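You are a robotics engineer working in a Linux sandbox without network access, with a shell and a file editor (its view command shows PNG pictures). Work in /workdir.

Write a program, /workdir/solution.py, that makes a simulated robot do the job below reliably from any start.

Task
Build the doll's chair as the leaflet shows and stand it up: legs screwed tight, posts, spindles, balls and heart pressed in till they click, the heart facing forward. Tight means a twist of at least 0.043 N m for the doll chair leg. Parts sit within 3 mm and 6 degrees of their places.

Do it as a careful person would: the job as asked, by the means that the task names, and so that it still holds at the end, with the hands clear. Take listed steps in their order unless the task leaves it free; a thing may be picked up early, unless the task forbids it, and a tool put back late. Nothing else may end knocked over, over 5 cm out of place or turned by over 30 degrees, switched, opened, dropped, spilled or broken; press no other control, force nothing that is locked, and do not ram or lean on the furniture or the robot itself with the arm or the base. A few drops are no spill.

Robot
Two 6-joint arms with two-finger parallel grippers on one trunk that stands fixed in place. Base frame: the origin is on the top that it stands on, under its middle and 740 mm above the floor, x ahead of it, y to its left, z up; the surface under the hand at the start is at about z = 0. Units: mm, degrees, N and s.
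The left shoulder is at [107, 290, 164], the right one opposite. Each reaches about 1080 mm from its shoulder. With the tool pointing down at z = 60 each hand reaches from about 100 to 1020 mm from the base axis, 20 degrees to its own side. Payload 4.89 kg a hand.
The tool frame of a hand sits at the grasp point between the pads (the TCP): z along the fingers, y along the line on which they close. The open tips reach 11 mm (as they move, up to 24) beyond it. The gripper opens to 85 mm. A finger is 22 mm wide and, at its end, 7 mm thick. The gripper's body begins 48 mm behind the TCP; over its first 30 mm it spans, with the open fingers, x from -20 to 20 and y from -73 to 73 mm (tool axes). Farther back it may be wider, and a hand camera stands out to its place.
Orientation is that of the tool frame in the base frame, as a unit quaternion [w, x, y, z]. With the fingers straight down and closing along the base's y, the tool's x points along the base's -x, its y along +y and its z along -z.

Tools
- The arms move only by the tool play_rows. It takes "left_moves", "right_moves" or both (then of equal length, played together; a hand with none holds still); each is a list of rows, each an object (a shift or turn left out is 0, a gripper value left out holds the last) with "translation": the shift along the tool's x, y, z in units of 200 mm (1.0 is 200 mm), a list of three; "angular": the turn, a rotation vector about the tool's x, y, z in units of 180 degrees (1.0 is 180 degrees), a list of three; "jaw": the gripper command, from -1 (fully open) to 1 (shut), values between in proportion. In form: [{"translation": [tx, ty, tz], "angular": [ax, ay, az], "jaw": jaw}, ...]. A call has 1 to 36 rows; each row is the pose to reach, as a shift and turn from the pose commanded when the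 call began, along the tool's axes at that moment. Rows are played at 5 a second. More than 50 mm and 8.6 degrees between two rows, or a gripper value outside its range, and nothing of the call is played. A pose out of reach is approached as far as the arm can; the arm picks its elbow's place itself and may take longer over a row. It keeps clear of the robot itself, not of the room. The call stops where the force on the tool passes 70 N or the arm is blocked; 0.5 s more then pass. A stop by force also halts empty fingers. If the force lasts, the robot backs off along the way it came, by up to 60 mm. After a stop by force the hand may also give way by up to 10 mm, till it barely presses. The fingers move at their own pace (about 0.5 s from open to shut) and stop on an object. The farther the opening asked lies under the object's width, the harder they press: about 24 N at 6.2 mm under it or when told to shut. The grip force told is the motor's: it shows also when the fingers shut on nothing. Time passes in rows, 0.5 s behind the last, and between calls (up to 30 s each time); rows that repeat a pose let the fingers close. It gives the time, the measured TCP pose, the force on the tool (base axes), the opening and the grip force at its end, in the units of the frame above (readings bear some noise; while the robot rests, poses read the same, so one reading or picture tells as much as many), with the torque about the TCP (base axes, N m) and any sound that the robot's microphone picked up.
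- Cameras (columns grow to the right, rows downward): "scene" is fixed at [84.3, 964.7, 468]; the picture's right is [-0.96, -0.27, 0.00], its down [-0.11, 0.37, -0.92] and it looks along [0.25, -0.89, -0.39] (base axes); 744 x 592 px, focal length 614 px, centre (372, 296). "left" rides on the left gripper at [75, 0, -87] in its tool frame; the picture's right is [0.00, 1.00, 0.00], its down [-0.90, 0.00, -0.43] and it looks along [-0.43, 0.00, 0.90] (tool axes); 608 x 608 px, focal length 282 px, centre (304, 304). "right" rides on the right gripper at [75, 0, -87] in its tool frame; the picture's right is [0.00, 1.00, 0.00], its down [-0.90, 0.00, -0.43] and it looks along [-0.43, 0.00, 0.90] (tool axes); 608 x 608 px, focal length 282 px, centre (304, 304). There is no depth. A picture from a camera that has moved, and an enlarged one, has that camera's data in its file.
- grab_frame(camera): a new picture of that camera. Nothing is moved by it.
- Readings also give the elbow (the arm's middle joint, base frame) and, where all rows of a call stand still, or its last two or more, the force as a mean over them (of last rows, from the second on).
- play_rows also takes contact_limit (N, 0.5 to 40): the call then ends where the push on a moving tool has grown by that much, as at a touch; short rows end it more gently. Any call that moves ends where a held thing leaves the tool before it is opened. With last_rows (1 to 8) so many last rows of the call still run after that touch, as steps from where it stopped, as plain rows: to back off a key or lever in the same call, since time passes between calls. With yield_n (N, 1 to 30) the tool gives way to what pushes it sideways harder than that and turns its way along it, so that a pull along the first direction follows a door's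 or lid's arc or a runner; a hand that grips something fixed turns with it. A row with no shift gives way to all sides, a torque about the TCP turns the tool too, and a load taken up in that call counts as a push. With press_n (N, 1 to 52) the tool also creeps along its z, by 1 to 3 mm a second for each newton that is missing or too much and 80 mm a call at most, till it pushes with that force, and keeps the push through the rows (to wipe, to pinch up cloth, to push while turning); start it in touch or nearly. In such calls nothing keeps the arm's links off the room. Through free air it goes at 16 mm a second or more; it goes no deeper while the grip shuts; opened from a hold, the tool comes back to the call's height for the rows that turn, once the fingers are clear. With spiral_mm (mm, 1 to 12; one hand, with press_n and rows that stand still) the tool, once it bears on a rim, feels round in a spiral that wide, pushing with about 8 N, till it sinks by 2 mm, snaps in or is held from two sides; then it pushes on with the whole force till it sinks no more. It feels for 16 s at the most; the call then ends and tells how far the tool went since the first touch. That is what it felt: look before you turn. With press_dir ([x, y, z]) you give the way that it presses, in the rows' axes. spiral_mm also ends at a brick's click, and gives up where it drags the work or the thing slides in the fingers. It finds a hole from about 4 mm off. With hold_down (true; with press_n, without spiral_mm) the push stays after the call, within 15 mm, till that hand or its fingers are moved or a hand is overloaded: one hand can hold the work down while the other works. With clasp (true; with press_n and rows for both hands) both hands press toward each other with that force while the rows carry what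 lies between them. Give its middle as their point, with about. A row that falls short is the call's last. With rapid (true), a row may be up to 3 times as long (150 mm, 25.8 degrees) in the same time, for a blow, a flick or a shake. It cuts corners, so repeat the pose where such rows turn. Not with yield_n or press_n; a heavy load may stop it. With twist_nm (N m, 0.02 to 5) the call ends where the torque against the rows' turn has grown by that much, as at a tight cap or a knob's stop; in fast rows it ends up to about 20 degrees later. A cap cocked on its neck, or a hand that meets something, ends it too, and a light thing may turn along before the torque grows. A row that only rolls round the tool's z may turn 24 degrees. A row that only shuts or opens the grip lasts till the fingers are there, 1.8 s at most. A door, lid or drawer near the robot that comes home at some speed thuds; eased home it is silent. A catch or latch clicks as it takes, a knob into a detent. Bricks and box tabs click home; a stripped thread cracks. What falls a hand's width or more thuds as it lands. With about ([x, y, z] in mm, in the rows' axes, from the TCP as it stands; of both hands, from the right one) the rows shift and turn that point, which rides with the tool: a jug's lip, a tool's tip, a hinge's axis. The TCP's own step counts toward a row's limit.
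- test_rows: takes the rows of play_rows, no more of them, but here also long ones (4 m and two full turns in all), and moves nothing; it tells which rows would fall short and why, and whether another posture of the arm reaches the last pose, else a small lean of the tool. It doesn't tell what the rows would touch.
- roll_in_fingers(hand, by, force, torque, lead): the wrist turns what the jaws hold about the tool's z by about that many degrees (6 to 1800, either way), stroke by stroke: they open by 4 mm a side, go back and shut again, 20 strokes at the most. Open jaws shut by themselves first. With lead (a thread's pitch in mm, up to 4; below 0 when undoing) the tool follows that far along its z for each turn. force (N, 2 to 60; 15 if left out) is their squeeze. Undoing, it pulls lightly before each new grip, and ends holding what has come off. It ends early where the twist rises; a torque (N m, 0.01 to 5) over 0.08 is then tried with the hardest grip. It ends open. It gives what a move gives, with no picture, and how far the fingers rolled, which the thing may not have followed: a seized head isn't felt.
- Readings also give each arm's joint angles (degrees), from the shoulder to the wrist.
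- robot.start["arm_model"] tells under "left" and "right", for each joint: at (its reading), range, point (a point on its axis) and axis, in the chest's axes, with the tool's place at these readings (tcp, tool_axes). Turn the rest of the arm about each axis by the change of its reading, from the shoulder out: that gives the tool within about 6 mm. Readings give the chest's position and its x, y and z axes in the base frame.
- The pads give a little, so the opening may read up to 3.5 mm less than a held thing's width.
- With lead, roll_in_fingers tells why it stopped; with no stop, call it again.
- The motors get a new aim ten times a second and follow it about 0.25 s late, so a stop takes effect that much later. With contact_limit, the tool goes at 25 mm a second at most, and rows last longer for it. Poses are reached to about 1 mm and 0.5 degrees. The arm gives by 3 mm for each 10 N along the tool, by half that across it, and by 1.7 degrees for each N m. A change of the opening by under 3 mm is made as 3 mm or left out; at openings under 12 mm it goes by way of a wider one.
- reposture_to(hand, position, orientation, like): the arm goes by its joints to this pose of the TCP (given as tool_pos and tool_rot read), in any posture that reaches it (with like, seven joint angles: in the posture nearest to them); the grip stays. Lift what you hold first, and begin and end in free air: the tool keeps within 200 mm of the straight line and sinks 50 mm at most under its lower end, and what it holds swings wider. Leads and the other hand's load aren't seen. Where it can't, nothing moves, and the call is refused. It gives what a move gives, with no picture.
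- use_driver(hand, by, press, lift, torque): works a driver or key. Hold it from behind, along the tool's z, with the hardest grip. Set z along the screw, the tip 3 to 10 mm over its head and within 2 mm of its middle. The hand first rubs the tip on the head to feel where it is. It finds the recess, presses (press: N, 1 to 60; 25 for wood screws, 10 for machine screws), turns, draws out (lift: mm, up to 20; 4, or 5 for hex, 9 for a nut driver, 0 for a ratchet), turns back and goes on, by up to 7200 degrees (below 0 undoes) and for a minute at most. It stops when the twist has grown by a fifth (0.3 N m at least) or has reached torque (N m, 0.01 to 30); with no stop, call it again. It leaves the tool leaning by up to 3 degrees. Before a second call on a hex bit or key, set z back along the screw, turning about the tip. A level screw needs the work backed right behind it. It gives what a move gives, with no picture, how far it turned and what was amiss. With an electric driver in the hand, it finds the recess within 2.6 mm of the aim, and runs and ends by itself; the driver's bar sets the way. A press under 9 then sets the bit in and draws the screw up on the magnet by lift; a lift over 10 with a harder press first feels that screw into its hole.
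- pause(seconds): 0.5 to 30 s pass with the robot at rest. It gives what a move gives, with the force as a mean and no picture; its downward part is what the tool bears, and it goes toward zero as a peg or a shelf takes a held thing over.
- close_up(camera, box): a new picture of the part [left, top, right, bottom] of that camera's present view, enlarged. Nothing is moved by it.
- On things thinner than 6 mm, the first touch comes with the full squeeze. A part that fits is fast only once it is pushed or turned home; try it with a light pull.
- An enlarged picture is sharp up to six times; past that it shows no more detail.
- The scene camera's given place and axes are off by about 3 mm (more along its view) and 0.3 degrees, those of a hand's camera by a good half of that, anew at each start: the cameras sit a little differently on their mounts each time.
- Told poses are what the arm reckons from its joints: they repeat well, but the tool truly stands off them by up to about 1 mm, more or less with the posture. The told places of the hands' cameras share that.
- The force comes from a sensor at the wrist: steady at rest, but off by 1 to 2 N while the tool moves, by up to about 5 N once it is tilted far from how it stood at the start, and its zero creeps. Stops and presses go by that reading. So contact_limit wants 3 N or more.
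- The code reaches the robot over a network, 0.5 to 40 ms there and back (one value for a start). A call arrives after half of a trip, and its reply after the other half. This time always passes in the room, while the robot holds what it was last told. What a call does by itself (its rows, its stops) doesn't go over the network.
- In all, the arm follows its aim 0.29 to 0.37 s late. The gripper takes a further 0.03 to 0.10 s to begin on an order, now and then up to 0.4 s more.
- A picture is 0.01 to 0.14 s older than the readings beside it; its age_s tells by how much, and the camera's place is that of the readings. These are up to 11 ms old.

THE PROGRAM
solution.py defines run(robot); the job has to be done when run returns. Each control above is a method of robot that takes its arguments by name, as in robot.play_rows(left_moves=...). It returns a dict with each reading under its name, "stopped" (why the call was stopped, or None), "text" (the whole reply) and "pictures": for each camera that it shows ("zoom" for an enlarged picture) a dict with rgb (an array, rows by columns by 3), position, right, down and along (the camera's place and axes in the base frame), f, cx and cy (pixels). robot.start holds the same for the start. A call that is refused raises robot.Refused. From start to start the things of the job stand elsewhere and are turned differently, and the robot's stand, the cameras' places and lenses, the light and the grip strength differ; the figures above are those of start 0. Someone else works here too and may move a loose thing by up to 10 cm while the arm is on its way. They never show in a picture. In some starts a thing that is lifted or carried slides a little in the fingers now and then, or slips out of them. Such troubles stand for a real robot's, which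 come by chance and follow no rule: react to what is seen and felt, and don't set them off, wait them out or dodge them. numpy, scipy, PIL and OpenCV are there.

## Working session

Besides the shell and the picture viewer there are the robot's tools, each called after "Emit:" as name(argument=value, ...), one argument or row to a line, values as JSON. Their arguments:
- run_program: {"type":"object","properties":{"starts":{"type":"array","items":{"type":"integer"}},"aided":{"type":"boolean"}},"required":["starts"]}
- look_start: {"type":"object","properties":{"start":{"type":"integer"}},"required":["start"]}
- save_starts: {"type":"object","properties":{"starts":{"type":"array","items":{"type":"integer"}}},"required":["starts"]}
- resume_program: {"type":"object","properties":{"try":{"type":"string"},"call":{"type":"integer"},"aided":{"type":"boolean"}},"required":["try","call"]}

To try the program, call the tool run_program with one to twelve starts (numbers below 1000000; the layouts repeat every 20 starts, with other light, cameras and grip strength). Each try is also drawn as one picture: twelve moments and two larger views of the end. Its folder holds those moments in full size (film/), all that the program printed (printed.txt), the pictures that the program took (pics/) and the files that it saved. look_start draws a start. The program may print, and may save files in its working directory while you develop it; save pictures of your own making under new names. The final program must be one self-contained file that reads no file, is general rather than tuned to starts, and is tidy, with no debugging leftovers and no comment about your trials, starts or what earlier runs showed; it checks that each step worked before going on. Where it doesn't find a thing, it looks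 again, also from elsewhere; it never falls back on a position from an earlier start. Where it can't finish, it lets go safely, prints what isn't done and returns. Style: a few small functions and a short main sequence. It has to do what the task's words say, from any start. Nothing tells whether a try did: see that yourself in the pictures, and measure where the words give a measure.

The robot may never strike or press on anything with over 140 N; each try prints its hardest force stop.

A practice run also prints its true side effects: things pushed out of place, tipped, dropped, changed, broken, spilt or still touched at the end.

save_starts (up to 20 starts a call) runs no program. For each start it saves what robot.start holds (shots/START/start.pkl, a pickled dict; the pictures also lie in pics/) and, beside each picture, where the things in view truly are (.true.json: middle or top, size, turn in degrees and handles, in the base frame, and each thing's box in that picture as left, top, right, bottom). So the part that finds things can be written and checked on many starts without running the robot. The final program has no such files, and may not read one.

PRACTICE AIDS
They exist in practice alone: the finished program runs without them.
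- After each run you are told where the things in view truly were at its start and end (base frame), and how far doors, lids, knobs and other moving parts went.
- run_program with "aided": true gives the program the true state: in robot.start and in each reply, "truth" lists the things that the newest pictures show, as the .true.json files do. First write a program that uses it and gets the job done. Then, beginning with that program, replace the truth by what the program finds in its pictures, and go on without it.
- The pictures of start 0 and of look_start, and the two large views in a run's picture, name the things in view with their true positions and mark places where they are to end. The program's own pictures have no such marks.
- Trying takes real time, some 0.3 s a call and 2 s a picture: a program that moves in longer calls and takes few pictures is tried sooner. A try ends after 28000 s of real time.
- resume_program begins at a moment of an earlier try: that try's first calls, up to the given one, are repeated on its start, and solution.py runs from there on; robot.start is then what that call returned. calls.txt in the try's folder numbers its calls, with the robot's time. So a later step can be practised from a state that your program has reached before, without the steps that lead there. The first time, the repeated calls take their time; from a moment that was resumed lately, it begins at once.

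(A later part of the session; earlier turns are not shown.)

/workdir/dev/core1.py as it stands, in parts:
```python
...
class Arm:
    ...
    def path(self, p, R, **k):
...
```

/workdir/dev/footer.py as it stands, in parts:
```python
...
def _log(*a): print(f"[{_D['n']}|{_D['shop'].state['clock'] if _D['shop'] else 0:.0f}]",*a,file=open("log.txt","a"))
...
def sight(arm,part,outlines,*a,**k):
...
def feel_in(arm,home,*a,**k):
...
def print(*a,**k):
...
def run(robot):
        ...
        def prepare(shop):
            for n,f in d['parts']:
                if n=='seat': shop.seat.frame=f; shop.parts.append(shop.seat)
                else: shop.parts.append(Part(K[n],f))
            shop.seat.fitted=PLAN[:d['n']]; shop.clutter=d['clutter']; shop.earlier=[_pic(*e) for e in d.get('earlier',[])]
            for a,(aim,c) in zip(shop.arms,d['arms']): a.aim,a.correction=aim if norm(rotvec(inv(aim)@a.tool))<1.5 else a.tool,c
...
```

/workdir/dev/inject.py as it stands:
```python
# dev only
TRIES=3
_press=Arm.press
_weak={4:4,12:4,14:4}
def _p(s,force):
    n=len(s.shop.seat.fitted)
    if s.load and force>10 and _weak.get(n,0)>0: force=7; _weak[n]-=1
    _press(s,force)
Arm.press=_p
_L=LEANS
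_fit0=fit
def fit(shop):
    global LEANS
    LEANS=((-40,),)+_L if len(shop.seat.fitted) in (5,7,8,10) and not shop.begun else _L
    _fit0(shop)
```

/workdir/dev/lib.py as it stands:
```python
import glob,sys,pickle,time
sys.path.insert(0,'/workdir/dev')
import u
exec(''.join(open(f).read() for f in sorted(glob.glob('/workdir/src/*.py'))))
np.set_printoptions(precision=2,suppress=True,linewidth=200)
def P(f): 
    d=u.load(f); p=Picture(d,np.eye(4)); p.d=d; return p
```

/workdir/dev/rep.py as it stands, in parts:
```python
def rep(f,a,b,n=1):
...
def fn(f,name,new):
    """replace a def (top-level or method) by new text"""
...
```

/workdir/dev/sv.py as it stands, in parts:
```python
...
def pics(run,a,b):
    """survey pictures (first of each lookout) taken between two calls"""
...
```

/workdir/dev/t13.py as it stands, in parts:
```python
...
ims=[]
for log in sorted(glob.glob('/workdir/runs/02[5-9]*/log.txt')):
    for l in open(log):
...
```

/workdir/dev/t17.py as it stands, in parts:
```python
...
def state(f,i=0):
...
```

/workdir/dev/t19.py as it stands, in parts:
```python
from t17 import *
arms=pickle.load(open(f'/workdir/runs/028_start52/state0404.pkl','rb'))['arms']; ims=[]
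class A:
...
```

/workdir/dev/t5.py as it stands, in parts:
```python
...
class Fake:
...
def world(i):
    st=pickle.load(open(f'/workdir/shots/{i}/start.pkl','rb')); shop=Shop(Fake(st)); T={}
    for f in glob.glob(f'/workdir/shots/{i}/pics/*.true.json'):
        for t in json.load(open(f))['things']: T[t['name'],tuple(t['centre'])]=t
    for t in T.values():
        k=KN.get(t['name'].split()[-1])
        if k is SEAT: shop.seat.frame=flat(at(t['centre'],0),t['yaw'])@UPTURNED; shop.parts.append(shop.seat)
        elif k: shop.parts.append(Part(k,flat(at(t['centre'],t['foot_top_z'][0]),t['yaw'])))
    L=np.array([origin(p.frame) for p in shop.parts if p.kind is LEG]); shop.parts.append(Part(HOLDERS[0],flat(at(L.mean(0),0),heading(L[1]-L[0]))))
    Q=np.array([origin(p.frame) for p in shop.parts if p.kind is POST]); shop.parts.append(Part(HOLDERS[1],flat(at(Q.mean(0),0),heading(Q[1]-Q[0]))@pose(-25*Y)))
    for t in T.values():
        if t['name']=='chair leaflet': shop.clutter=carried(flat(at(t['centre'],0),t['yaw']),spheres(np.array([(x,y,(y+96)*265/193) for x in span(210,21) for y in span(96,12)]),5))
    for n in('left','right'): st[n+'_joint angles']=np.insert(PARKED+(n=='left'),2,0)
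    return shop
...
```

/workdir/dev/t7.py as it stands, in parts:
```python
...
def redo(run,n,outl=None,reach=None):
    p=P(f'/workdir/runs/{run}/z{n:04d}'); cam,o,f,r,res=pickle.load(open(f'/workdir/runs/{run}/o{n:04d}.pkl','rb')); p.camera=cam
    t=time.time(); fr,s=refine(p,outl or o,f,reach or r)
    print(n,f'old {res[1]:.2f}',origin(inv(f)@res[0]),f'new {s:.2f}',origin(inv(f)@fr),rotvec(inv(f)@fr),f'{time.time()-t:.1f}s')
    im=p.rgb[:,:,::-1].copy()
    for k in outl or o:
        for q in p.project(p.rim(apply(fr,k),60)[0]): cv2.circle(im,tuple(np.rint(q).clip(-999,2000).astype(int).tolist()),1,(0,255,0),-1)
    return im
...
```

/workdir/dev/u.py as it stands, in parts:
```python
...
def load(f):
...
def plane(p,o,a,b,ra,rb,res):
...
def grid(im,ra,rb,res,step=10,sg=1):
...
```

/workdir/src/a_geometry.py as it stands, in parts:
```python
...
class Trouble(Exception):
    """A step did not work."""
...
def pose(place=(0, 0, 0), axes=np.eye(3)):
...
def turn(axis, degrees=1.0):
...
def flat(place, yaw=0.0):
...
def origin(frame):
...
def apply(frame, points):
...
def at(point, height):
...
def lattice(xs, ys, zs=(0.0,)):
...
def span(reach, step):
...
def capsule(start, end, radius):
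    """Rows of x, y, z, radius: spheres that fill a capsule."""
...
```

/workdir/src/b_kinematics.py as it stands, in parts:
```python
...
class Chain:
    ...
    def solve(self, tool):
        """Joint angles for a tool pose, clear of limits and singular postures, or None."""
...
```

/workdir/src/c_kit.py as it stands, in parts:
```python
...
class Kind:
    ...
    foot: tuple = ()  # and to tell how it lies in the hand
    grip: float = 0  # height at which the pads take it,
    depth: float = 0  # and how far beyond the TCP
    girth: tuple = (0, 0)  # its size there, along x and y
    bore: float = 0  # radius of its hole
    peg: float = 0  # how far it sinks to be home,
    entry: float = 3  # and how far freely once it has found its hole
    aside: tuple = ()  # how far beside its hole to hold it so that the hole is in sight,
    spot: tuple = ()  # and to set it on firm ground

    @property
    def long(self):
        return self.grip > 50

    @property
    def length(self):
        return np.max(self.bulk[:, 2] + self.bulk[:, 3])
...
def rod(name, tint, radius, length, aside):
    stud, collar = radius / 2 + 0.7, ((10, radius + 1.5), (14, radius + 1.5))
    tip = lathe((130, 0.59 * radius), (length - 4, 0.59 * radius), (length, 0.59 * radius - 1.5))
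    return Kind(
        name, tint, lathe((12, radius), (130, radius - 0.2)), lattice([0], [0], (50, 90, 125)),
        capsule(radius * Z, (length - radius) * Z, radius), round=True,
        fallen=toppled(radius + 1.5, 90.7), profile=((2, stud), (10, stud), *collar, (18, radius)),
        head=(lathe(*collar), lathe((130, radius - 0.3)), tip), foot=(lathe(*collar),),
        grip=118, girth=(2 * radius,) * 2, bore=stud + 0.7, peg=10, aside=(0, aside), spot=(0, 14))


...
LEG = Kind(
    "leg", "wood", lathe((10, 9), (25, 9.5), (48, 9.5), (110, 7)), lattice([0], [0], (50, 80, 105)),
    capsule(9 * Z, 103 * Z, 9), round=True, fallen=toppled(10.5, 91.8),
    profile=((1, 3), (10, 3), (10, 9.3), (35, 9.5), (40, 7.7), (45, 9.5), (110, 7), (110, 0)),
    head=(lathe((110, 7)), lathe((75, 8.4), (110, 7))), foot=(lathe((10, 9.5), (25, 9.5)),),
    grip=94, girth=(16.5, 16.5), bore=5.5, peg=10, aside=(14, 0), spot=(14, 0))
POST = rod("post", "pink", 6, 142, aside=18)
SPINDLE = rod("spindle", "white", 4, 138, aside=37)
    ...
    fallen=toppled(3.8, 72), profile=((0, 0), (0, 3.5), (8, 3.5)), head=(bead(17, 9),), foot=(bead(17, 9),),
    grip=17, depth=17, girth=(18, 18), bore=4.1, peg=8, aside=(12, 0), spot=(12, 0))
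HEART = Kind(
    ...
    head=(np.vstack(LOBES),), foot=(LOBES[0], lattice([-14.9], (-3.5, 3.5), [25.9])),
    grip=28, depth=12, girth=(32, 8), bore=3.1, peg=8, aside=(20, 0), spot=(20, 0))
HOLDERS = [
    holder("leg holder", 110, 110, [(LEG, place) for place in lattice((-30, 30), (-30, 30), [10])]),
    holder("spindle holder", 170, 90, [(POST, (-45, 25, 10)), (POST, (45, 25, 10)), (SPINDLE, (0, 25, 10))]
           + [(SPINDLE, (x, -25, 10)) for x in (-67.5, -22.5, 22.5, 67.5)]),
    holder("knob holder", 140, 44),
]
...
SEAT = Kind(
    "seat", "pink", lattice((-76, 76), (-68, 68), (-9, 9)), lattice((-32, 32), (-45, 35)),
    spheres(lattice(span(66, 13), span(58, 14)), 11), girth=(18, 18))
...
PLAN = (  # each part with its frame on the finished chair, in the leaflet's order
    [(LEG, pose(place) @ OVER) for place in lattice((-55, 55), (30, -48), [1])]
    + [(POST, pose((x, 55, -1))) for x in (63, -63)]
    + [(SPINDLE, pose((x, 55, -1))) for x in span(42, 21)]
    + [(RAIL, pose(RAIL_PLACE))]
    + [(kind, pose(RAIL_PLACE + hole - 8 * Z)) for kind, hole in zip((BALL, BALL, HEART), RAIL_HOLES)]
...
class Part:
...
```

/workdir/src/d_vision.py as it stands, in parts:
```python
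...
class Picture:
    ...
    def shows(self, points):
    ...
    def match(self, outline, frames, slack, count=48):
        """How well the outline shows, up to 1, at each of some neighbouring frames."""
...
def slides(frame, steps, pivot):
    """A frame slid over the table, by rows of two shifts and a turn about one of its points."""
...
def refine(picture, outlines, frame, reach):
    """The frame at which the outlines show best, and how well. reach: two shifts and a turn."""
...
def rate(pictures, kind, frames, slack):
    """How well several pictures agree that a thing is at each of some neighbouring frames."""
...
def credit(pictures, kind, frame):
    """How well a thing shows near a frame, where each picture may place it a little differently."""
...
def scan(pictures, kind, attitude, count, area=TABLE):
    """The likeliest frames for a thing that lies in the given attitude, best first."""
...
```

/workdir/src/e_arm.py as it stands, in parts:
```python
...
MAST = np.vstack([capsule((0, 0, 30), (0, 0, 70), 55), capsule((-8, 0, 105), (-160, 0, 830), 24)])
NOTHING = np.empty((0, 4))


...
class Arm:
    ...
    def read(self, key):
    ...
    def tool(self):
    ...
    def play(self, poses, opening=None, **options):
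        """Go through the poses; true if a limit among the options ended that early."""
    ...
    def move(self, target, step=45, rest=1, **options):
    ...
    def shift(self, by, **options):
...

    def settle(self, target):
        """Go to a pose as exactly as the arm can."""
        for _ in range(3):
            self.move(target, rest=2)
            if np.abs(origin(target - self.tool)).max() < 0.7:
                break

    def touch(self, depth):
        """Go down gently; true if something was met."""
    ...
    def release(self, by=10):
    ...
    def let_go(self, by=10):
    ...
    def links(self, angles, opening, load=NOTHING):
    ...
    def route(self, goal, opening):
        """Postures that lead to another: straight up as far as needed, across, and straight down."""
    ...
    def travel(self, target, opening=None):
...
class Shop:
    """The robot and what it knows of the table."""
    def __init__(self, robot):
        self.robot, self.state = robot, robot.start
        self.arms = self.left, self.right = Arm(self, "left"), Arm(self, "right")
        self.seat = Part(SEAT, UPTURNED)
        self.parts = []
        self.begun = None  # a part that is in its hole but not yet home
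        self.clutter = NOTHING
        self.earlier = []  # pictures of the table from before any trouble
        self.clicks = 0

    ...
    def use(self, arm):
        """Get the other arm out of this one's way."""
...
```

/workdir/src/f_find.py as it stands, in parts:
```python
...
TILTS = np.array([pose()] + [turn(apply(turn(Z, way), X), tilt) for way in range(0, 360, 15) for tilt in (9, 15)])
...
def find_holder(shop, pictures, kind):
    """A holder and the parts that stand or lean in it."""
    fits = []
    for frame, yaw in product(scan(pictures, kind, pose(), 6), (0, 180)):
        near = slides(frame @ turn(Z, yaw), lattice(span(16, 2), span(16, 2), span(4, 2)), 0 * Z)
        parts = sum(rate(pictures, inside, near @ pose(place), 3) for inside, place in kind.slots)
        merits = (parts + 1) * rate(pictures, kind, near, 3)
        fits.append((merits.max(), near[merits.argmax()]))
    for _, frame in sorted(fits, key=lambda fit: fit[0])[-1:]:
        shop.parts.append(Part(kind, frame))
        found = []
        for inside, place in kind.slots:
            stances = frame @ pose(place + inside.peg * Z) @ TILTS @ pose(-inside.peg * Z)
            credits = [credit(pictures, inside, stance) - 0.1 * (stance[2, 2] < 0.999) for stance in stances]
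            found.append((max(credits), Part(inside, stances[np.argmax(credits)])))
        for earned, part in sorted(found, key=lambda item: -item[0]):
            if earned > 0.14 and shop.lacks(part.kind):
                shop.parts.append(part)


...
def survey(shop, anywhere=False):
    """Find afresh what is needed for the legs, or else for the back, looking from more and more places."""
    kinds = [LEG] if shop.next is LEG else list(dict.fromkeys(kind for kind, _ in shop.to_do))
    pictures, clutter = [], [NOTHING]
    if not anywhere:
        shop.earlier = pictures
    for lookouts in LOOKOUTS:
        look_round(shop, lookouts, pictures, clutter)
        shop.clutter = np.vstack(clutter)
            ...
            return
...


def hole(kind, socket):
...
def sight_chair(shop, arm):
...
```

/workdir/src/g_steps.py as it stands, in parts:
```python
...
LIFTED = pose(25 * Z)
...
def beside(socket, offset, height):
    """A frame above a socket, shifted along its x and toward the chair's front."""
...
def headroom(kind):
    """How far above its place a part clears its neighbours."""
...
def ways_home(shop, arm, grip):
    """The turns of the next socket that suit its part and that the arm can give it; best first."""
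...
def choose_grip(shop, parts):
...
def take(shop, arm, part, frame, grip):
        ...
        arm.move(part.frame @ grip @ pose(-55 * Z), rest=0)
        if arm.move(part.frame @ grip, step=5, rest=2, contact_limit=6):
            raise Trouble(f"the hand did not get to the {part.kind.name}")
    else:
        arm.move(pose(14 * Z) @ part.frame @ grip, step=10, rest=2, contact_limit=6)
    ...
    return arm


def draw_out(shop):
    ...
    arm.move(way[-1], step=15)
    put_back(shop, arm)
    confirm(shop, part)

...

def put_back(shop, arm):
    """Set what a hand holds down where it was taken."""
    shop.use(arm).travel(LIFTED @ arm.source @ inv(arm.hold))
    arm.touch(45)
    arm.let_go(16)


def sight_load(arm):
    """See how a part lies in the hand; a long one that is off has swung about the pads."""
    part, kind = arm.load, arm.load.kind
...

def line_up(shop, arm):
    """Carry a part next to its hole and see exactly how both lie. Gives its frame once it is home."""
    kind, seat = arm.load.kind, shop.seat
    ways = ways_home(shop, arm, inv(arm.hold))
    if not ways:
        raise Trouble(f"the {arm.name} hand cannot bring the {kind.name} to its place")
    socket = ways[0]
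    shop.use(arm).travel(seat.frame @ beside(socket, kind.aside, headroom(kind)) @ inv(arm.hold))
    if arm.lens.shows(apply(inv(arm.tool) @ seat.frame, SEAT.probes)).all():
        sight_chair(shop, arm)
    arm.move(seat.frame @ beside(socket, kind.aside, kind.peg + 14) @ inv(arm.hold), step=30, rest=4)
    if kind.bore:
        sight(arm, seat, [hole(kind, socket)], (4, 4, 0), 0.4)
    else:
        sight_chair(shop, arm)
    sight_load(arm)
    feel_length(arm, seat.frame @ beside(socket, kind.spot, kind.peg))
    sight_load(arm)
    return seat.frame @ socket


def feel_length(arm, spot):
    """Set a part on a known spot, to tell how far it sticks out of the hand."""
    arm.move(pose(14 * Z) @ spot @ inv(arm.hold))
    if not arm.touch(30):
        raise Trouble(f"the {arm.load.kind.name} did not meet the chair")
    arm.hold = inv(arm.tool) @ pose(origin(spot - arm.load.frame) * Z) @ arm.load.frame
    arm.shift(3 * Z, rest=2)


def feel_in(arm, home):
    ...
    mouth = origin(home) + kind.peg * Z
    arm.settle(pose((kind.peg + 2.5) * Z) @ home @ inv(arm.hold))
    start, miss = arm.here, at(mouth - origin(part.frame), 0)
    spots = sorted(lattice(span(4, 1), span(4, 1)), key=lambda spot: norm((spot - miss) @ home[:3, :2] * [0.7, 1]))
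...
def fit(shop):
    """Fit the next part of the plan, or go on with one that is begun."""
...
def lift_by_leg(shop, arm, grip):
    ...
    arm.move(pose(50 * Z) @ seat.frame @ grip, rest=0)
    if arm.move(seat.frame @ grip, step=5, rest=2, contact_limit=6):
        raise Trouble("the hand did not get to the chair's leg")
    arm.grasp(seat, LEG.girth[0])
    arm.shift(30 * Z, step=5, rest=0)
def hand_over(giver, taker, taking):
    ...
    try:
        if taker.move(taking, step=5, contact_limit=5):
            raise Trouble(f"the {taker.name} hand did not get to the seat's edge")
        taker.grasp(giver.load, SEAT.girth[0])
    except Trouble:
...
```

View /workdir/dev/m.jpg

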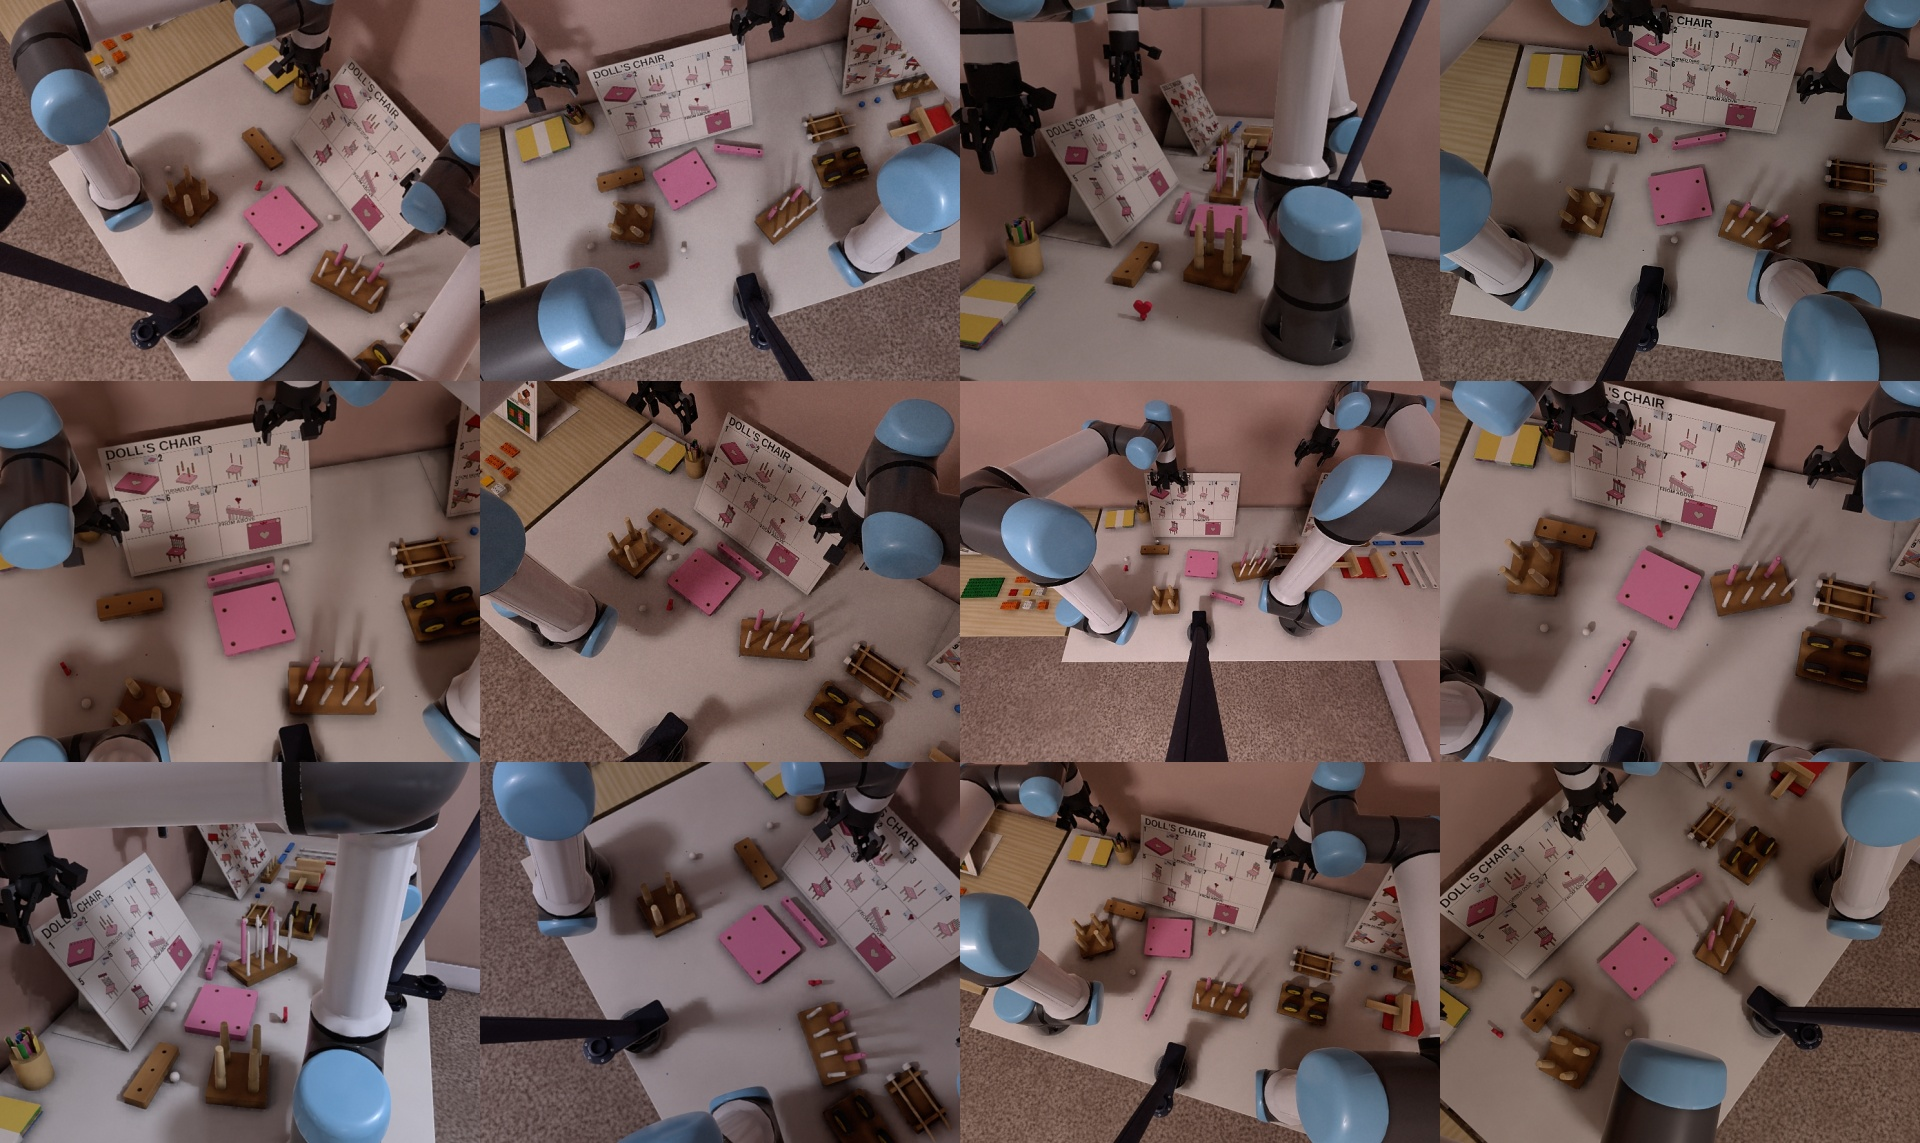

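```bash
cd /workdir/dev && grep -n '^ *839\|^ *501' ../runs/035_start77/calls.txt | cut -c1-300 | head; cat > t20.py <<'EOF'
from t17 import *
for i in range(20):
    for f in glob.glob(f'/workdir/shots/{i}/pics/000_scene.true.json'):
        T=json.load(open(f))['things']
        st=pickle.load(open(f'/workdir/shots/{i}/start.pkl','rb')); shop=Shop(Fake(st))
        ex=[]
        for a in shop.arms:
            L=np.vstack(a.links(a.angles,85)); k=(L[:,0]+L[:,3]).argmax(); ex.append(f"{origin(a.tool).round()} {(L[k,0]+L[k,3]):.0f}@{L[k,2]:.0f}")
        for t in T:
            if t['name']=='chair leaflet':
                c=apply(flat(at(t['centre'],0),t['yaw']),[(x,y,(y+96)*265/193) for x in (-210,210) for y in (-96,96)])
                print(i,t['centre'],t['yaw'],c[:,0].round(),*ex)
shop=state('035_start77/state0500.pkl',17)
arm,part,f,g=choose_grip(shop,shop.parts); tool=f@g@pose(-60*Z); print(tool)
tool[:3,3]=[517.8,-199.3,125.8]
L=np.vstack(arm.links(arm.chain.solve(tool),20)); k=(L[:,0]+L[:,3]).argmax(); print(L[k])
EOF
python3 t20.py
```

```text
501:501 938.2 s play_rows
839:839 1471.8 s play_rows
[[  -0.38    0.55   -0.75  557.34]
 [   0.25    0.84    0.49 -352.67]
 [   0.89    0.     -0.45   52.98]
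 [   0.      0.      0.      1.  ]]
[ 713.29 -326.83  244.81   42.  ]
```

```bash
cd /workdir/dev && cat > t20.py <<'EOF'
from t17 import *
names=set()
for i in range(20):
    T={t['name']:t for f in glob.glob(f'/workdir/shots/{i}/pics/*.true.json') for t in json.load(open(f))['things']}; names|=set(T)
    st=pickle.load(open(f'/workdir/shots/{i}/start.pkl','rb')); shop=Shop(Fake(st))
    ex=[]
    for a in shop.arms:
        L=np.vstack(a.links(a.angles,85)); k=(L[:,0]+L[:,3]).argmax(); ex.append(f"{origin(a.tool).round()} {(L[k,0]+L[k,3]):.0f}@{L[k,2]:.0f}")
    print(i,*ex)
print(names)
EOF
python3 t20.py; cd ..; python3 - <<'EOF'
import sys; sys.path.insert(0,'dev')
import u,cv2,numpy as np
ims=[]
for i in (17,3,10,4,12,7,15,2,5,6,8,9):
    p=u.load(f'shots/{i}/pics/000_scene')
    im=u.plane(p,[0,0,0],[0,-1,0],[-1,0,0],(-700,700),(-900,-300),2.2)
    ims.append(u.grid(im,(-700,700),(-900,-300),2.2,100,-1))
cv2.imwrite('dev/m.jpg',np.vstack([np.hstack(ims[k:k+3]) for k in range(0,12,3)]))
EOF
```

```text
0 [553. 455. 268.] 608@509 [561. -10. 306.] 616@547
1 [566. 311. 305.] 621@547 [ 549. -116.  345.] 604@586
2 [555.  80. 249.] 610@491 [ 473. -392.  301.] 527@543
3 [558. 316. 348.] 613@590 [ 596. -183.  330.] 651@572
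4 [379. 285. 326.] 434@569 [553. -96. 307.] 607@549
5 [579. 425. 253.] 634@496 [ 537. -164.  339.] 591@581
6 [520. 490. 260.] 574@502 [559. -49. 284.] 613@525
7 [549. 116. 253.] 604@496 [ 642. -458.  305.] 698@546
8 [628. 377. 307.] 683@549 [ 547. -125.  271.] 602@513
9 [557.  66. 344.] 611@586 [ 427. -364.  342.] 482@585
10 [553.  96. 288.] 608@530 [ 456. -327.  278.] 511@520
11 [498. 259. 288.] 553@530 [ 540. -153.  259.] 594@501
12 [540. 396. 326.] 595@568 [468. -78. 349.] 522@591
13 [137. 657. 289.] 457@156 [468.  83. 254.] 535@498
14 [668. 272. 260.] 723@501 [ 605. -353.  291.] 660@534
15 [536. 165. 343.] 591@585 [ 567. -270.  285.] 622@527
16 [661. 289. 276.] 717@518 [ 540. -151.  245.] 595@487
17 [516. 219. 318.] 571@560 [ 533. -176.  264.] 587@507
18 [665. 379. 309.] 720@550 [ 539. -155.  264.] 594@505
19 [539. 158. 312.] 593@554 [ 476. -297.  256.] 531@498
{'chair back post', 'wooden heart', 'chair ball finial', 'chair spindle', 'doll chair leg', 'craft stick bundle', 'chair top rail', 'doll chair seat'}
```

View /workdir/dev/m.jpg

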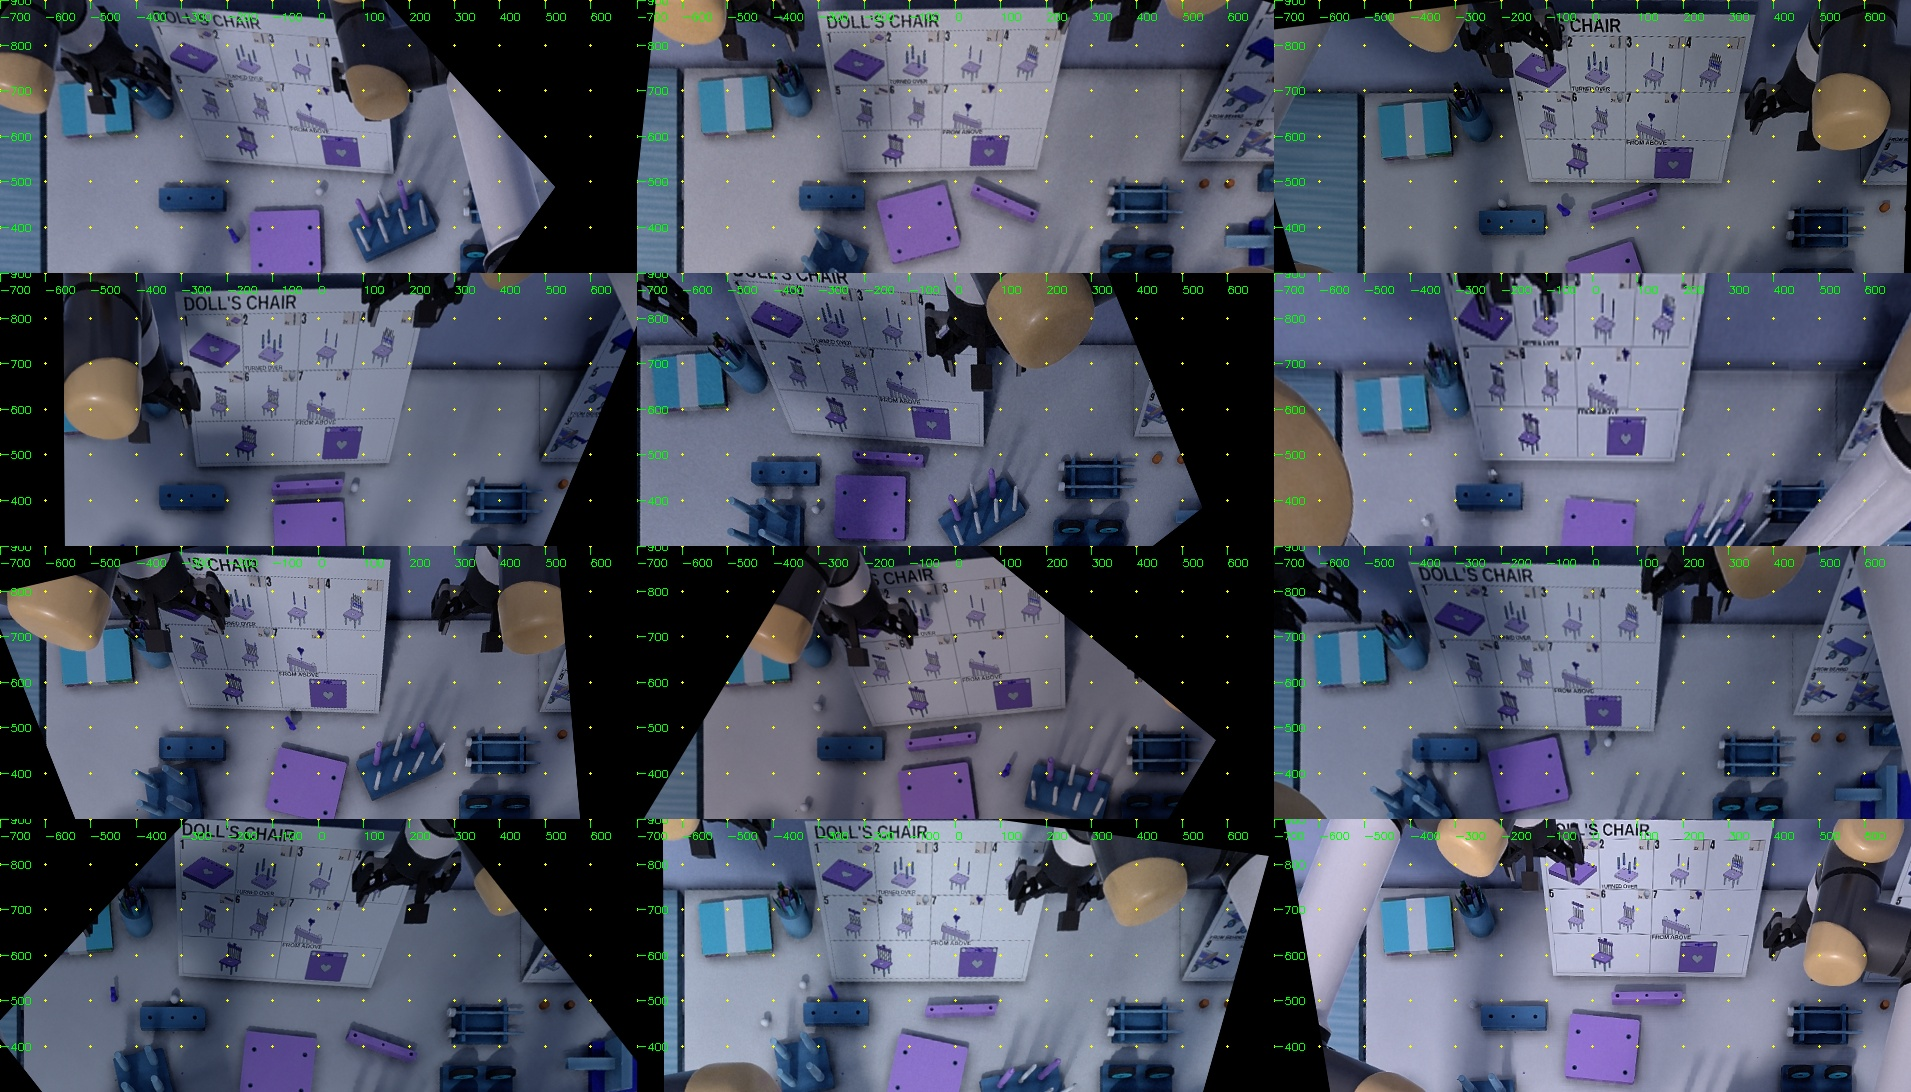

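```bash
cd /workdir/dev && cat > t21.py <<'EOF'
# in-hand fits with a wider reach
from sv import *
import collections
res=collections.defaultdict(list)
for run in sorted(glob.glob('/workdir/runs/02[68]*'))+glob.glob('/workdir/runs/03[35]*'):
    L=open(run+'/log.txt').read().split('\n')
    for a,l in zip(L,L[1:]):
        m=re.match(r'\[(\d+)\|\d+\]  sight load . (leg|post|spindle)',l)
        if not m or 'line_up' not in a: continue
        n=int(m[1]); p=P(f'{run}/z{n:04d}'); p.camera,o,f,reach,r=pickle.load(open(f'{run}/o{n:04d}.pkl','rb'))
        o={'leg':LEG,'post':POST,'spindle':SPINDLE}[m[2]].foot
        out=[]
        for off in (0,-13,17):
            g,s=refine(p,o,f@pose(off*X),(26,3,0)); out.append((origin(inv(r[0])@g)[0].round(1),round(s,2)))
        res[m[2]].append(out)
        if max(abs(x[0]) for x in out)>1.5: print(run[-11:],n,m[2],round(r[1],2),[(float(a),float(b)) for a,b in out],l[l.find('err'):])
for k,v in res.items(): v=np.array(v); print(k,len(v),(abs(v[:,:,0])>1.5).sum(0),v[:,:,1].min(0))
EOF
python3 t21.py
```

```text
035_start77 131 spindle 0.22 [(28.0, 0.2), (-1.7, 0.17), (44.1, 0.19)] err=[-4.8 -6.3 20.8] dyaw=0.0 tilt=1
035_start77 276 spindle 0.1 [(-8.3, 0.38), (-8.3, 0.38), (-8.3, 0.38)] err=[-2.3  3.5 -0. ] dyaw=0.0 tilt=8
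leg 16 [0 0 0] [0.43 0.43 0.43]
post 10 [0 0 0] [0.33 0.34 0.34]
spindle 23 [2 2 2] [0.2  0.17 0.19]
```

```bash
cd /workdir/dev && cat > t22.py <<'EOF'
from t17 import *
def fh(pictures,kind):
    fits = []
    for frame, yaw in product(scan(pictures, kind, pose(), 6), (0, 180)):
        near = slides(frame @ turn(Z, yaw), lattice(span(16, 2), span(16, 2), span(4, 2)), 0 * Z)
        parts = sum(rate(pictures, inside, near @ pose(place), 3) for inside, place in kind.slots)
        own=rate(pictures, kind, near, 3)
        merits = (parts + 1) * own
        fits.append((merits.max(), near[merits.argmax()],own[merits.argmax()]))
    fits=sorted(fits, key=lambda fit: -fit[0])
    print(kind.name,[(round(float(m),2),round(float(o),2),origin(f)[:2].round().tolist()) for m,f,o in fits[:4]])
    frame=fits[0][1]; cs=[]
    for inside, place in kind.slots:
        stances = frame @ pose(place + inside.peg * Z) @ TILTS @ pose(-inside.peg * Z)
        cs.append(max([credit(pictures, inside, stance) - 0.1 * (stance[2, 2] < 0.999) for stance in stances]))
    print('   ',np.array(cs))
for run,a,b in (('035_start77',378,404),('035_start77',501,530),('028_start24',290,322),('028_start30',290,318),('028_start52',285,315),('028_start24',570,600)):
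    ps=pics(run,a,b); print(run,len(ps))
    for k in HOLDERS[:2]: fh(ps,k)
EOF
python3 t22.py
```

```text
035_start77 8
leg holder [(0.49, 0.38, [195.0, 259.0]), (0.49, 0.37, [197.0, 259.0]), (0.34, 0.33, [417.0, -394.0]), (0.32, 0.32, [311.0, -368.0])]
    [0.07 0.09 0.07 0.07]
spindle holder [(0.47, 0.18, [395.0, -165.0]), (0.32, 0.25, [341.0, -358.0]), (0.28, 0.25, [341.0, -358.0]), (0.26, 0.22, [308.0, -387.0])]
    [0.   0.   0.01 0.28 0.45 0.43 0.07]
035_start77 8
leg holder [(0.51, 0.38, [195.0, 259.0]), (0.51, 0.38, [195.0, 259.0]), (0.33, 0.33, [305.0, -368.0]), (0.31, 0.3, [417.0, -386.0])]
    [0.09 0.08 0.09 0.07]
spindle holder [(0.32, 0.25, [341.0, -357.0]), (0.29, 0.26, [341.0, -357.0]), (0.28, 0.27, [302.0, -397.0]), (0.26, 0.26, [396.0, -167.0])]
    [0.   0.   0.04 0.   0.24 0.   0.06]
028_start24 4
leg holder [(0.47, 0.43, [171.0, 260.0]), (0.45, 0.42, [171.0, 260.0]), (0.38, 0.37, [609.0, 500.0]), (0.37, 0.37, [609.0, 500.0])]
    [0.08 0.07 0.08 0.01]
spindle holder [(0.58, 0.26, [139.0, -105.0]), (0.44, 0.32, [137.0, -103.0]), (0.42, 0.31, [624.0, 699.0]), (0.33, 0.28, [623.0, 683.0])]
    [0.23 0.08 0.19 0.29 0.19 0.24 0.  ]
028_start30 4
leg holder [(0.47, 0.37, [195.0, 208.0]), (0.46, 0.36, [195.0, 208.0]), (0.38, 0.33, [612.0, 366.0]), (0.37, 0.32, [612.0, 366.0])]
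    [0.08 0.08 0.08 0.1 ]
spindle holder [(0.49, 0.3, [252.0, 599.0]), (0.47, 0.28, [264.0, 585.0]), (0.44, 0.32, [624.0, 599.0]), (0.41, 0.29, [595.0, 560.0])]
    [0.   0.   0.16 0.   0.   0.09 0.16]
028_start52 6
leg holder [(0.67, 0.57, [330.0, 389.0]), (0.66, 0.56, [330.0, 389.0]), (0.33, 0.3, [305.0, -266.0]), (0.32, 0.29, [305.0, -266.0])]
    [0.05 0.07 0.   0.02]
spindle holder [(1.13, 0.34, [361.0, -57.0]), (0.37, 0.35, [361.0, -57.0]), (0.29, 0.23, [341.0, -258.0]), (0.27, 0.22, [341.0, -258.0])]
    [0.3  0.35 0.39 0.28 0.34 0.34 0.34]
028_start24 8
leg holder [(0.45, 0.43, [171.0, 260.0]), (0.45, 0.43, [171.0, 260.0]), (0.38, 0.35, [365.0, -386.0]), (0.38, 0.35, [365.0, -386.0])]
    [0.07 0.04 0.02 0.06]
spindle holder [(0.43, 0.43, [137.0, -103.0]), (0.43, 0.43, [137.0, -103.0]), (0.41, 0.27, [593.0, 644.0]), (0.39, 0.3, [622.0, 699.0])]
    [0.   0.   0.   0.   0.02 0.   0.03]
```

```bash
cd /workdir/dev && grep -h 'sight load . \(ball\|heart\|top\)' ../runs/028*/log.txt | cut -c1-150 | awk '{print $5,$6,$7,$8}' | sort | tr '\n' ';' | cut -c1-1500; cat > e.py <<'EOF'
from rep import *
rep('e','''NOTHING = np.empty((0, 4))
''','''UNSEEN = np.vstack([capsule((x, -900, z), (x, 900, z), radius)  # the space ahead into which the hands do not look
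                    for x, z, radius in ((700, 180, 110), (865, 300, 200), (865, 450, 200), (865, 600, 200))])
NOTHING = np.empty((0, 4))
''')
rep('f','pictures, clutter = [], [NOTHING]','pictures, clutter = [], [UNSEEN]')
rep('e','''    def settle(self, target):''','''    def ease(self, target, step=5, rest=2):
        """Go slowly through what should be free air."""
        if self.move(target, step, rest, contact_limit=6):
            raise Trouble(f"the {self.name} hand met something on its way")

    def settle(self, target):''')
rep('g','''        if arm.move(part.frame @ grip, step=5, rest=2, contact_limit=6):
            raise Trouble(f"the hand did not get to the {part.kind.name}")
''','''        arm.ease(part.frame @ grip)
''')
rep('g','''    if arm.move(seat.frame @ grip, step=5, rest=2, contact_limit=6):
        raise Trouble("the hand did not get to the chair's leg")
''','''    arm.ease(seat.frame @ grip)
''')
rep('g','''        if taker.move(taking, step=5, contact_limit=5):
            raise Trouble(f"the {taker.name} hand did not get to the seat's edge")
''','''        taker.ease(taking)
''')
fn('g','sight_load','''def sight_load(arm, least):
    """See how a part lies in the hand; a long one that is off has swung about the pads."""
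    part, kind = arm.load, arm.load.kind
    reach, before = 26 if kind.long else 8, part.frame
    with suppress(Trouble):
        sight(arm, part, kind.foot, (*(reach - (reach - 2) * np.abs(arm.hold[1, :2])), 0), least)
        if kind.long:
            offset = origin(inv(part.frame) @ before)[0]
            part.frame = part.frame @ turn(Y, np.degrees(offset / kind.grip) * (abs(offset) > 2.5))
        arm.hold = inv(arm.tool) @ part.frame
''')
fn('g','line_up','''def line_up(shop, arm):
    """Carry a part next to its hole, and feel and see exactly how both lie. Gives its frame once it is home."""
    kind, seat = arm.load.kind, shop.seat
    ways = ways_home(shop, arm, inv(arm.hold))
    if not ways:
        raise Trouble(f"the {arm.name} hand cannot bring the {kind.name} to its place")
    socket = ways[0]
    shop.use(arm).travel(seat.frame @ beside(socket, kind.aside, headroom(kind)) @ inv(arm.hold))
    if arm.lens.shows(apply(inv(arm.tool) @ seat.frame, SEAT.probes)).all():
        sight_chair(shop, arm)
    sight_load(arm, 0.3)
    feel_length(arm, seat.frame @ beside(socket, kind.spot or kind.aside, kind.peg))
    arm.ease(seat.frame @ beside(socket, kind.aside, kind.peg + 10) @ inv(arm.hold), rest=4)
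    if kind.bore:
        sight(arm, seat, [hole(kind, socket)], (4, 4, 0), 0.4)
    else:
        sight_chair(shop, arm)
    sight_load(arm, 0.15)
    return seat.frame @ socket
''')
fn('g','feel_length','''def feel_length(arm, spot):
    """Set a part on a known spot, to tell how far it sticks out of the hand."""
    arm.move(pose(42 * Z) @ spot @ inv(arm.hold), step=30)
    if not arm.touch(58):
        raise Trouble(f"the {arm.load.kind.name} did not meet the chair")
    arm.hold = inv(arm.tool) @ pose(origin(spot - arm.load.frame) * Z) @ arm.load.frame
    arm.shift(5 * Z, rest=0)
''')
rep('g','''    arm.settle(pose((kind.peg + 2.5) * Z) @ home @ inv(arm.hold))
''','''    above = pose((kind.peg + 2.5) * Z) @ home @ inv(arm.hold)
    arm.ease(above)
    arm.settle(above)
''')
fn('g','put_back','''def put_back(shop, arm):
    """Set what a hand holds down where it was taken."""
    shop.use(arm).travel(LIFTED @ LIFTED @ arm.source @ inv(arm.hold))
    if arm.load.kind.long and arm.load.upright:
        with suppress(Trouble):
            feel_in(arm, arm.source)
    arm.touch(70)
    arm.let_go(16)
''')
rep('c',''', aside=(0, aside), spot=(0, 14))''',''', aside=(0, aside))''')
rep('c',''', spot=(14, 0))''',''')''')
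rep('c',''', spot=(12, 0))''',''')''')
rep('c',''', spot=(20, 0))''',''')''')
rep('c','''# and to set it on firm ground''','''# and to set it on firm ground, if there is none there''')
rep('f','''        merits = (parts + 1) * rate(pictures, kind, near, 3)
        fits.append((merits.max(), near[merits.argmax()]))
    for _, frame in sorted(fits, key=lambda fit: fit[0])[-1:]:
        shop.parts.append(Part(kind, frame))
''','''        merits = (parts + 1) * rate(pictures, kind, near, 3)
        moved = norm(origin(frame) - shop.holders.get(kind, np.inf))
        fits.append((merits.max() * (1 + 0.6 * np.exp(-moved / 100)), near[merits.argmax()]))
    for merit, frame in sorted(fits, key=lambda fit: fit[0])[-1:]:
        shop.parts.append(Part(kind, frame))
        if merit > 0.7:
            shop.holders[kind] = origin(frame)
''')
rep('e','''        self.clutter = NOTHING
''','''        self.holders = {}  # where each holder was last seen clearly
        self.clutter = NOTHING
''')
rep('footer.py',"shop.seat.fitted=PLAN[:d['n']]; shop.clutter=d['clutter'];","shop.holders={p.kind:origin(p.frame) for p in shop.parts if p.kind.slots}; shop.seat.fitted=PLAN[:d['n']]; shop.clutter=np.vstack([UNSEEN,d['clutter']]);")
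rep('t5.py',"    for n in('left','right'): st","    shop.clutter=UNSEEN\n    for n in('left','right'): st")
EOF
python3 e.py; (python3 t5.py 0 1 2 3 4 5 6 7 8 9 > o1.txt &  python3 t5.py 10 11 12 13 14 15 16 17 18 19 > o2.txt; wait); cat o1.txt o2.txt
```

```text
ball s=0.30 d=[ 0.7;ball s=0.33 d=[-0.1 0.5;ball s=0.34 d=[-0.2 -0.1;ball s=0.35 d=[-0.4 -0.9;ball s=0.35 d=[-0.7 0.1;ball s=0.36 d=[-0.2 -0.8;ball s=0.36 d=[-0.2 0.1;ball s=0.36 d=[-0.9 0.1;ball s=0.36 d=[0.5 0.5;ball s=0.37 d=[-0.8 0.3;ball s=0.42 d=[-0.8 0.1;ball s=0.48 d=[ 0.5;heart NONE s=0.16 d=[-2.2;heart s=0.29 d=[-3.3 -0.;heart s=0.39 d=[ 0.3;heart s=0.41 d=[-0.2 0.5;heart s=0.46 d=[ 0.1;heart s=0.49 d=[ 0.8;top rail s=0.47 d=[0.2;top rail s=0.48 d=[;top rail s=0.49 d=[0.2;top rail s=0.51 d=[;top rail s=0.53 d=[-0.6;top rail s=0.53 d=[-0.7;
0 8s lL lL lR lR | [283.  86.]->[270.  90.] 60 room28| pR pR sR sR sR sR sR tR bL ? hL
1 18s lL lL lL lR | [341. 111.]->[345. 115.] 70 room27| pR pR sR sR sR sR sR tR bL bL12 hL12
2 10s lL lL lL lR | [346.  37.]->[320.  40.] 80 room38| pR pR sR sR sR sR sR tL bL bL hR
3 19s lL lL lL lL | [398.  85.]->[395.  90.] 80 room38| pR pR sR sR sR sR sR tR bL bL12 hR12
4 30s lR lL lR lR | [323.  18.]->[295.  15.] 70 room38| pR pR sR sR sR sR sR tL24 bR bR hL24
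5 10s lL lL lL lL | [400. 141.]->[420. 165.] 90 room29| pR pR sR sR sR sR sR tL bL bR hR
6 19s lL lL lL lL | [352.  95.]->[345.  90.] 80 room36| pR pR sR sR sR sR sR tR bL bL12 hL
7 13s lL lL lL lL | [324. -12.]->[320. -35.] 70 room38| pR pR sR sR sR sR sR tR bL bL hR
8 8s lL lL lL lL | [340.  67.]->[345.  65.] 80 room33| pR pR sR sR sR sR sR tL bL bL hL
9 9s lL lL lL lL | [388. -20.]->[395. -10.] 70 room25| pR pR sR sR sR sL sL tR bL bL hL
10 11s lL lL lL lL | [274. -35.]->[295. -35.] 70 room38| pR pL sR sR sR sL sL tR bL bR hL
11 8s lL lL lL lL | [361.  58.]->[345.  40.] 80 room28| pR pR sR sR sR sR sR tR bL bL hL
12 15s lL lL lL lL | [380. 186.]->[470. 290.] 100 room26| pL pL sL sL sL sL sL tR bR bL12 hL
13 8s lR lL lL12 lR24 | [398. 289.]->[395. 290.] 90 room38| pL pR sL sL sL sL sL tR bL bL hL
14 9s lL lL lL lL | [374.  21.]->[370.  15.] 70 room33| pR pR sR sR sR sR sR tR bL bL hL
15 18s lL lL lL lL | [374.  24.]->[370.  15.] 80 room30| pR pR sR sR sR sR sR tL bL bL12 hR12
16 11s lL lL lL lL | [381.  20.]->[345. -10.] 70 room33| pR pR sR sR sR sR sR tR bL bL hL
17 19s lL lL lR lR | [359.  68.]->[270. -35.] 60 room26| pR pR sR sR sR sR sR tL bR bR hL
18 9s lL lR lR lR | [352.  82.]->[370.  65.] 90 room38| pR pR sR sR sR sR sR tL bL bR hL
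19 13s lL lL lR lR | [276.  -5.]->[245. -35.] 50 room19| pR pR sR sR sR sL sL tL bL bL hL
```

```bash
cd /workdir/dev && cat > inject.py <<'EOF'
# dev only: open the fingers part of the way through a carry
TRIES=4
_drops={4:0.45,12:0.3,14:0.3}
_travel=Arm.travel
def _t(s,target,opening=None):
    n=len(s.shop.seat.fitted)
    if s.load and s.load.kind is s.shop.next and n in _drops:
        way=[s.chain.tool(a) for a in s.route(s.chain.solve(target),s.opening)]
        s.play(way[:max(1,int(len(way)*_drops.pop(n)))]); _log('DROP at',origin(s.load.frame)); s.release(); raise Trouble('test drop')
    _travel(s,target,opening)
Arm.travel=_t
EOF
./mk runs/028_start77/state0338.pkl
```

```text
1664 solution.py
```

Emit:
resume_program(
  try="028_start77",
  call=338,
  aided=true,
)

```text
start 77: the program ran to its end; ended at 659 s after 2 calls; force stops 0; side effects: none; picture: runs/036_start77/film.png
truly, at the start (base frame, mm): doll chair seat middle [359.0, 68.0, 9.0], turned 92.0 degrees; chair top rail middle [167.0, 38.0, 14.0], turned -155.0 degrees; doll chair leg middle [163.0, 279.0, 65.0], turned -77.0 degrees; doll chair leg middle [176.0, 221.0, 65.0], turned -77.0 degrees; doll chair leg middle [222.0, 293.0, 65.0], turned -77.0 degrees; doll chair leg middle [235.0, 234.0, 65.0], turned -77.0 degrees; chair back post middle [399.0, -113.0, 81.0], turned 114.0 degrees; chair back post middle [436.0, -195.0, 81.0], turned 114.0 degrees; chair spindle middle [417.0, -154.0, 79.0], turned 114.0 degrees; chair spindle middle [344.0, -113.0, 79.0], turned 114.0 degrees; chair spindle middle [363.0, -154.0, 79.0], turned 114.0 degrees; chair spindle middle [381.0, -195.0, 79.0], turned 114.0 degrees; chair spindle middle [399.0,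 -236.0, 79.0], turned 114.0 degrees; chair ball finial middle [202.0, 369.0, 13.0], turned -97.0 degrees; chair ball finial middle [470.0, -7.0, 13.0], turned -52.0 degrees; wooden heart middle [369.0, 176.0, 19.0], turned -157.0 degrees
truly, at the end (base frame, mm): doll chair seat middle [321.0, 14.0, 109.0], turned 50.0 degrees; chair top rail middle [167.0, 38.0, 14.0], turned -155.0 degrees; doll chair leg middle [333.0, 75.0, 55.0], turned -129.0 degrees; doll chair leg middle [323.0, -59.0, 55.0], turned -129.0 degrees; doll chair leg middle [393.0, 26.0, 55.0], turned -134.0 degrees; doll chair leg middle [263.0, -9.0, 55.0], turned -114.0 degrees; chair back post middle [399.0, -113.0, 81.0], turned 114.0 degrees; chair back post middle [436.0, -195.0, 81.0], turned 114.0 degrees; chair spindle middle [417.0, -154.0, 79.0], turned 114.0 degrees; chair spindle middle [344.0, -113.0, 79.0], turned 114.0 degrees; chair spindle middle [363.0, -154.0, 79.0], turned 114.0 degrees; chair spindle middle [381.0, -195.0, 79.0], turned 114.0 degrees; chair spindle middle [399.0, -236.0, 79.0], turned 114.0 degrees; chair ball finial middle [202.0, 369.0, 13.0], turned -97.0 degrees; chair ball finial middle [470.0, -7.0, 13.0], turned -52.0 degrees; wooden heart middle [369.0, 176.0, 19.0], turned -157.0 degrees
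Trouble: the left arm has no free way.
Trouble: no hand can look at the table.
Trouble: no hand can look at the table.
Trouble: no hand can look at the table.
Stopped: 4 tries in a row failed. Not done: post, post, spindle, spindle, spindle, spindle, spindle, top rail, ball, ball, heart.
```

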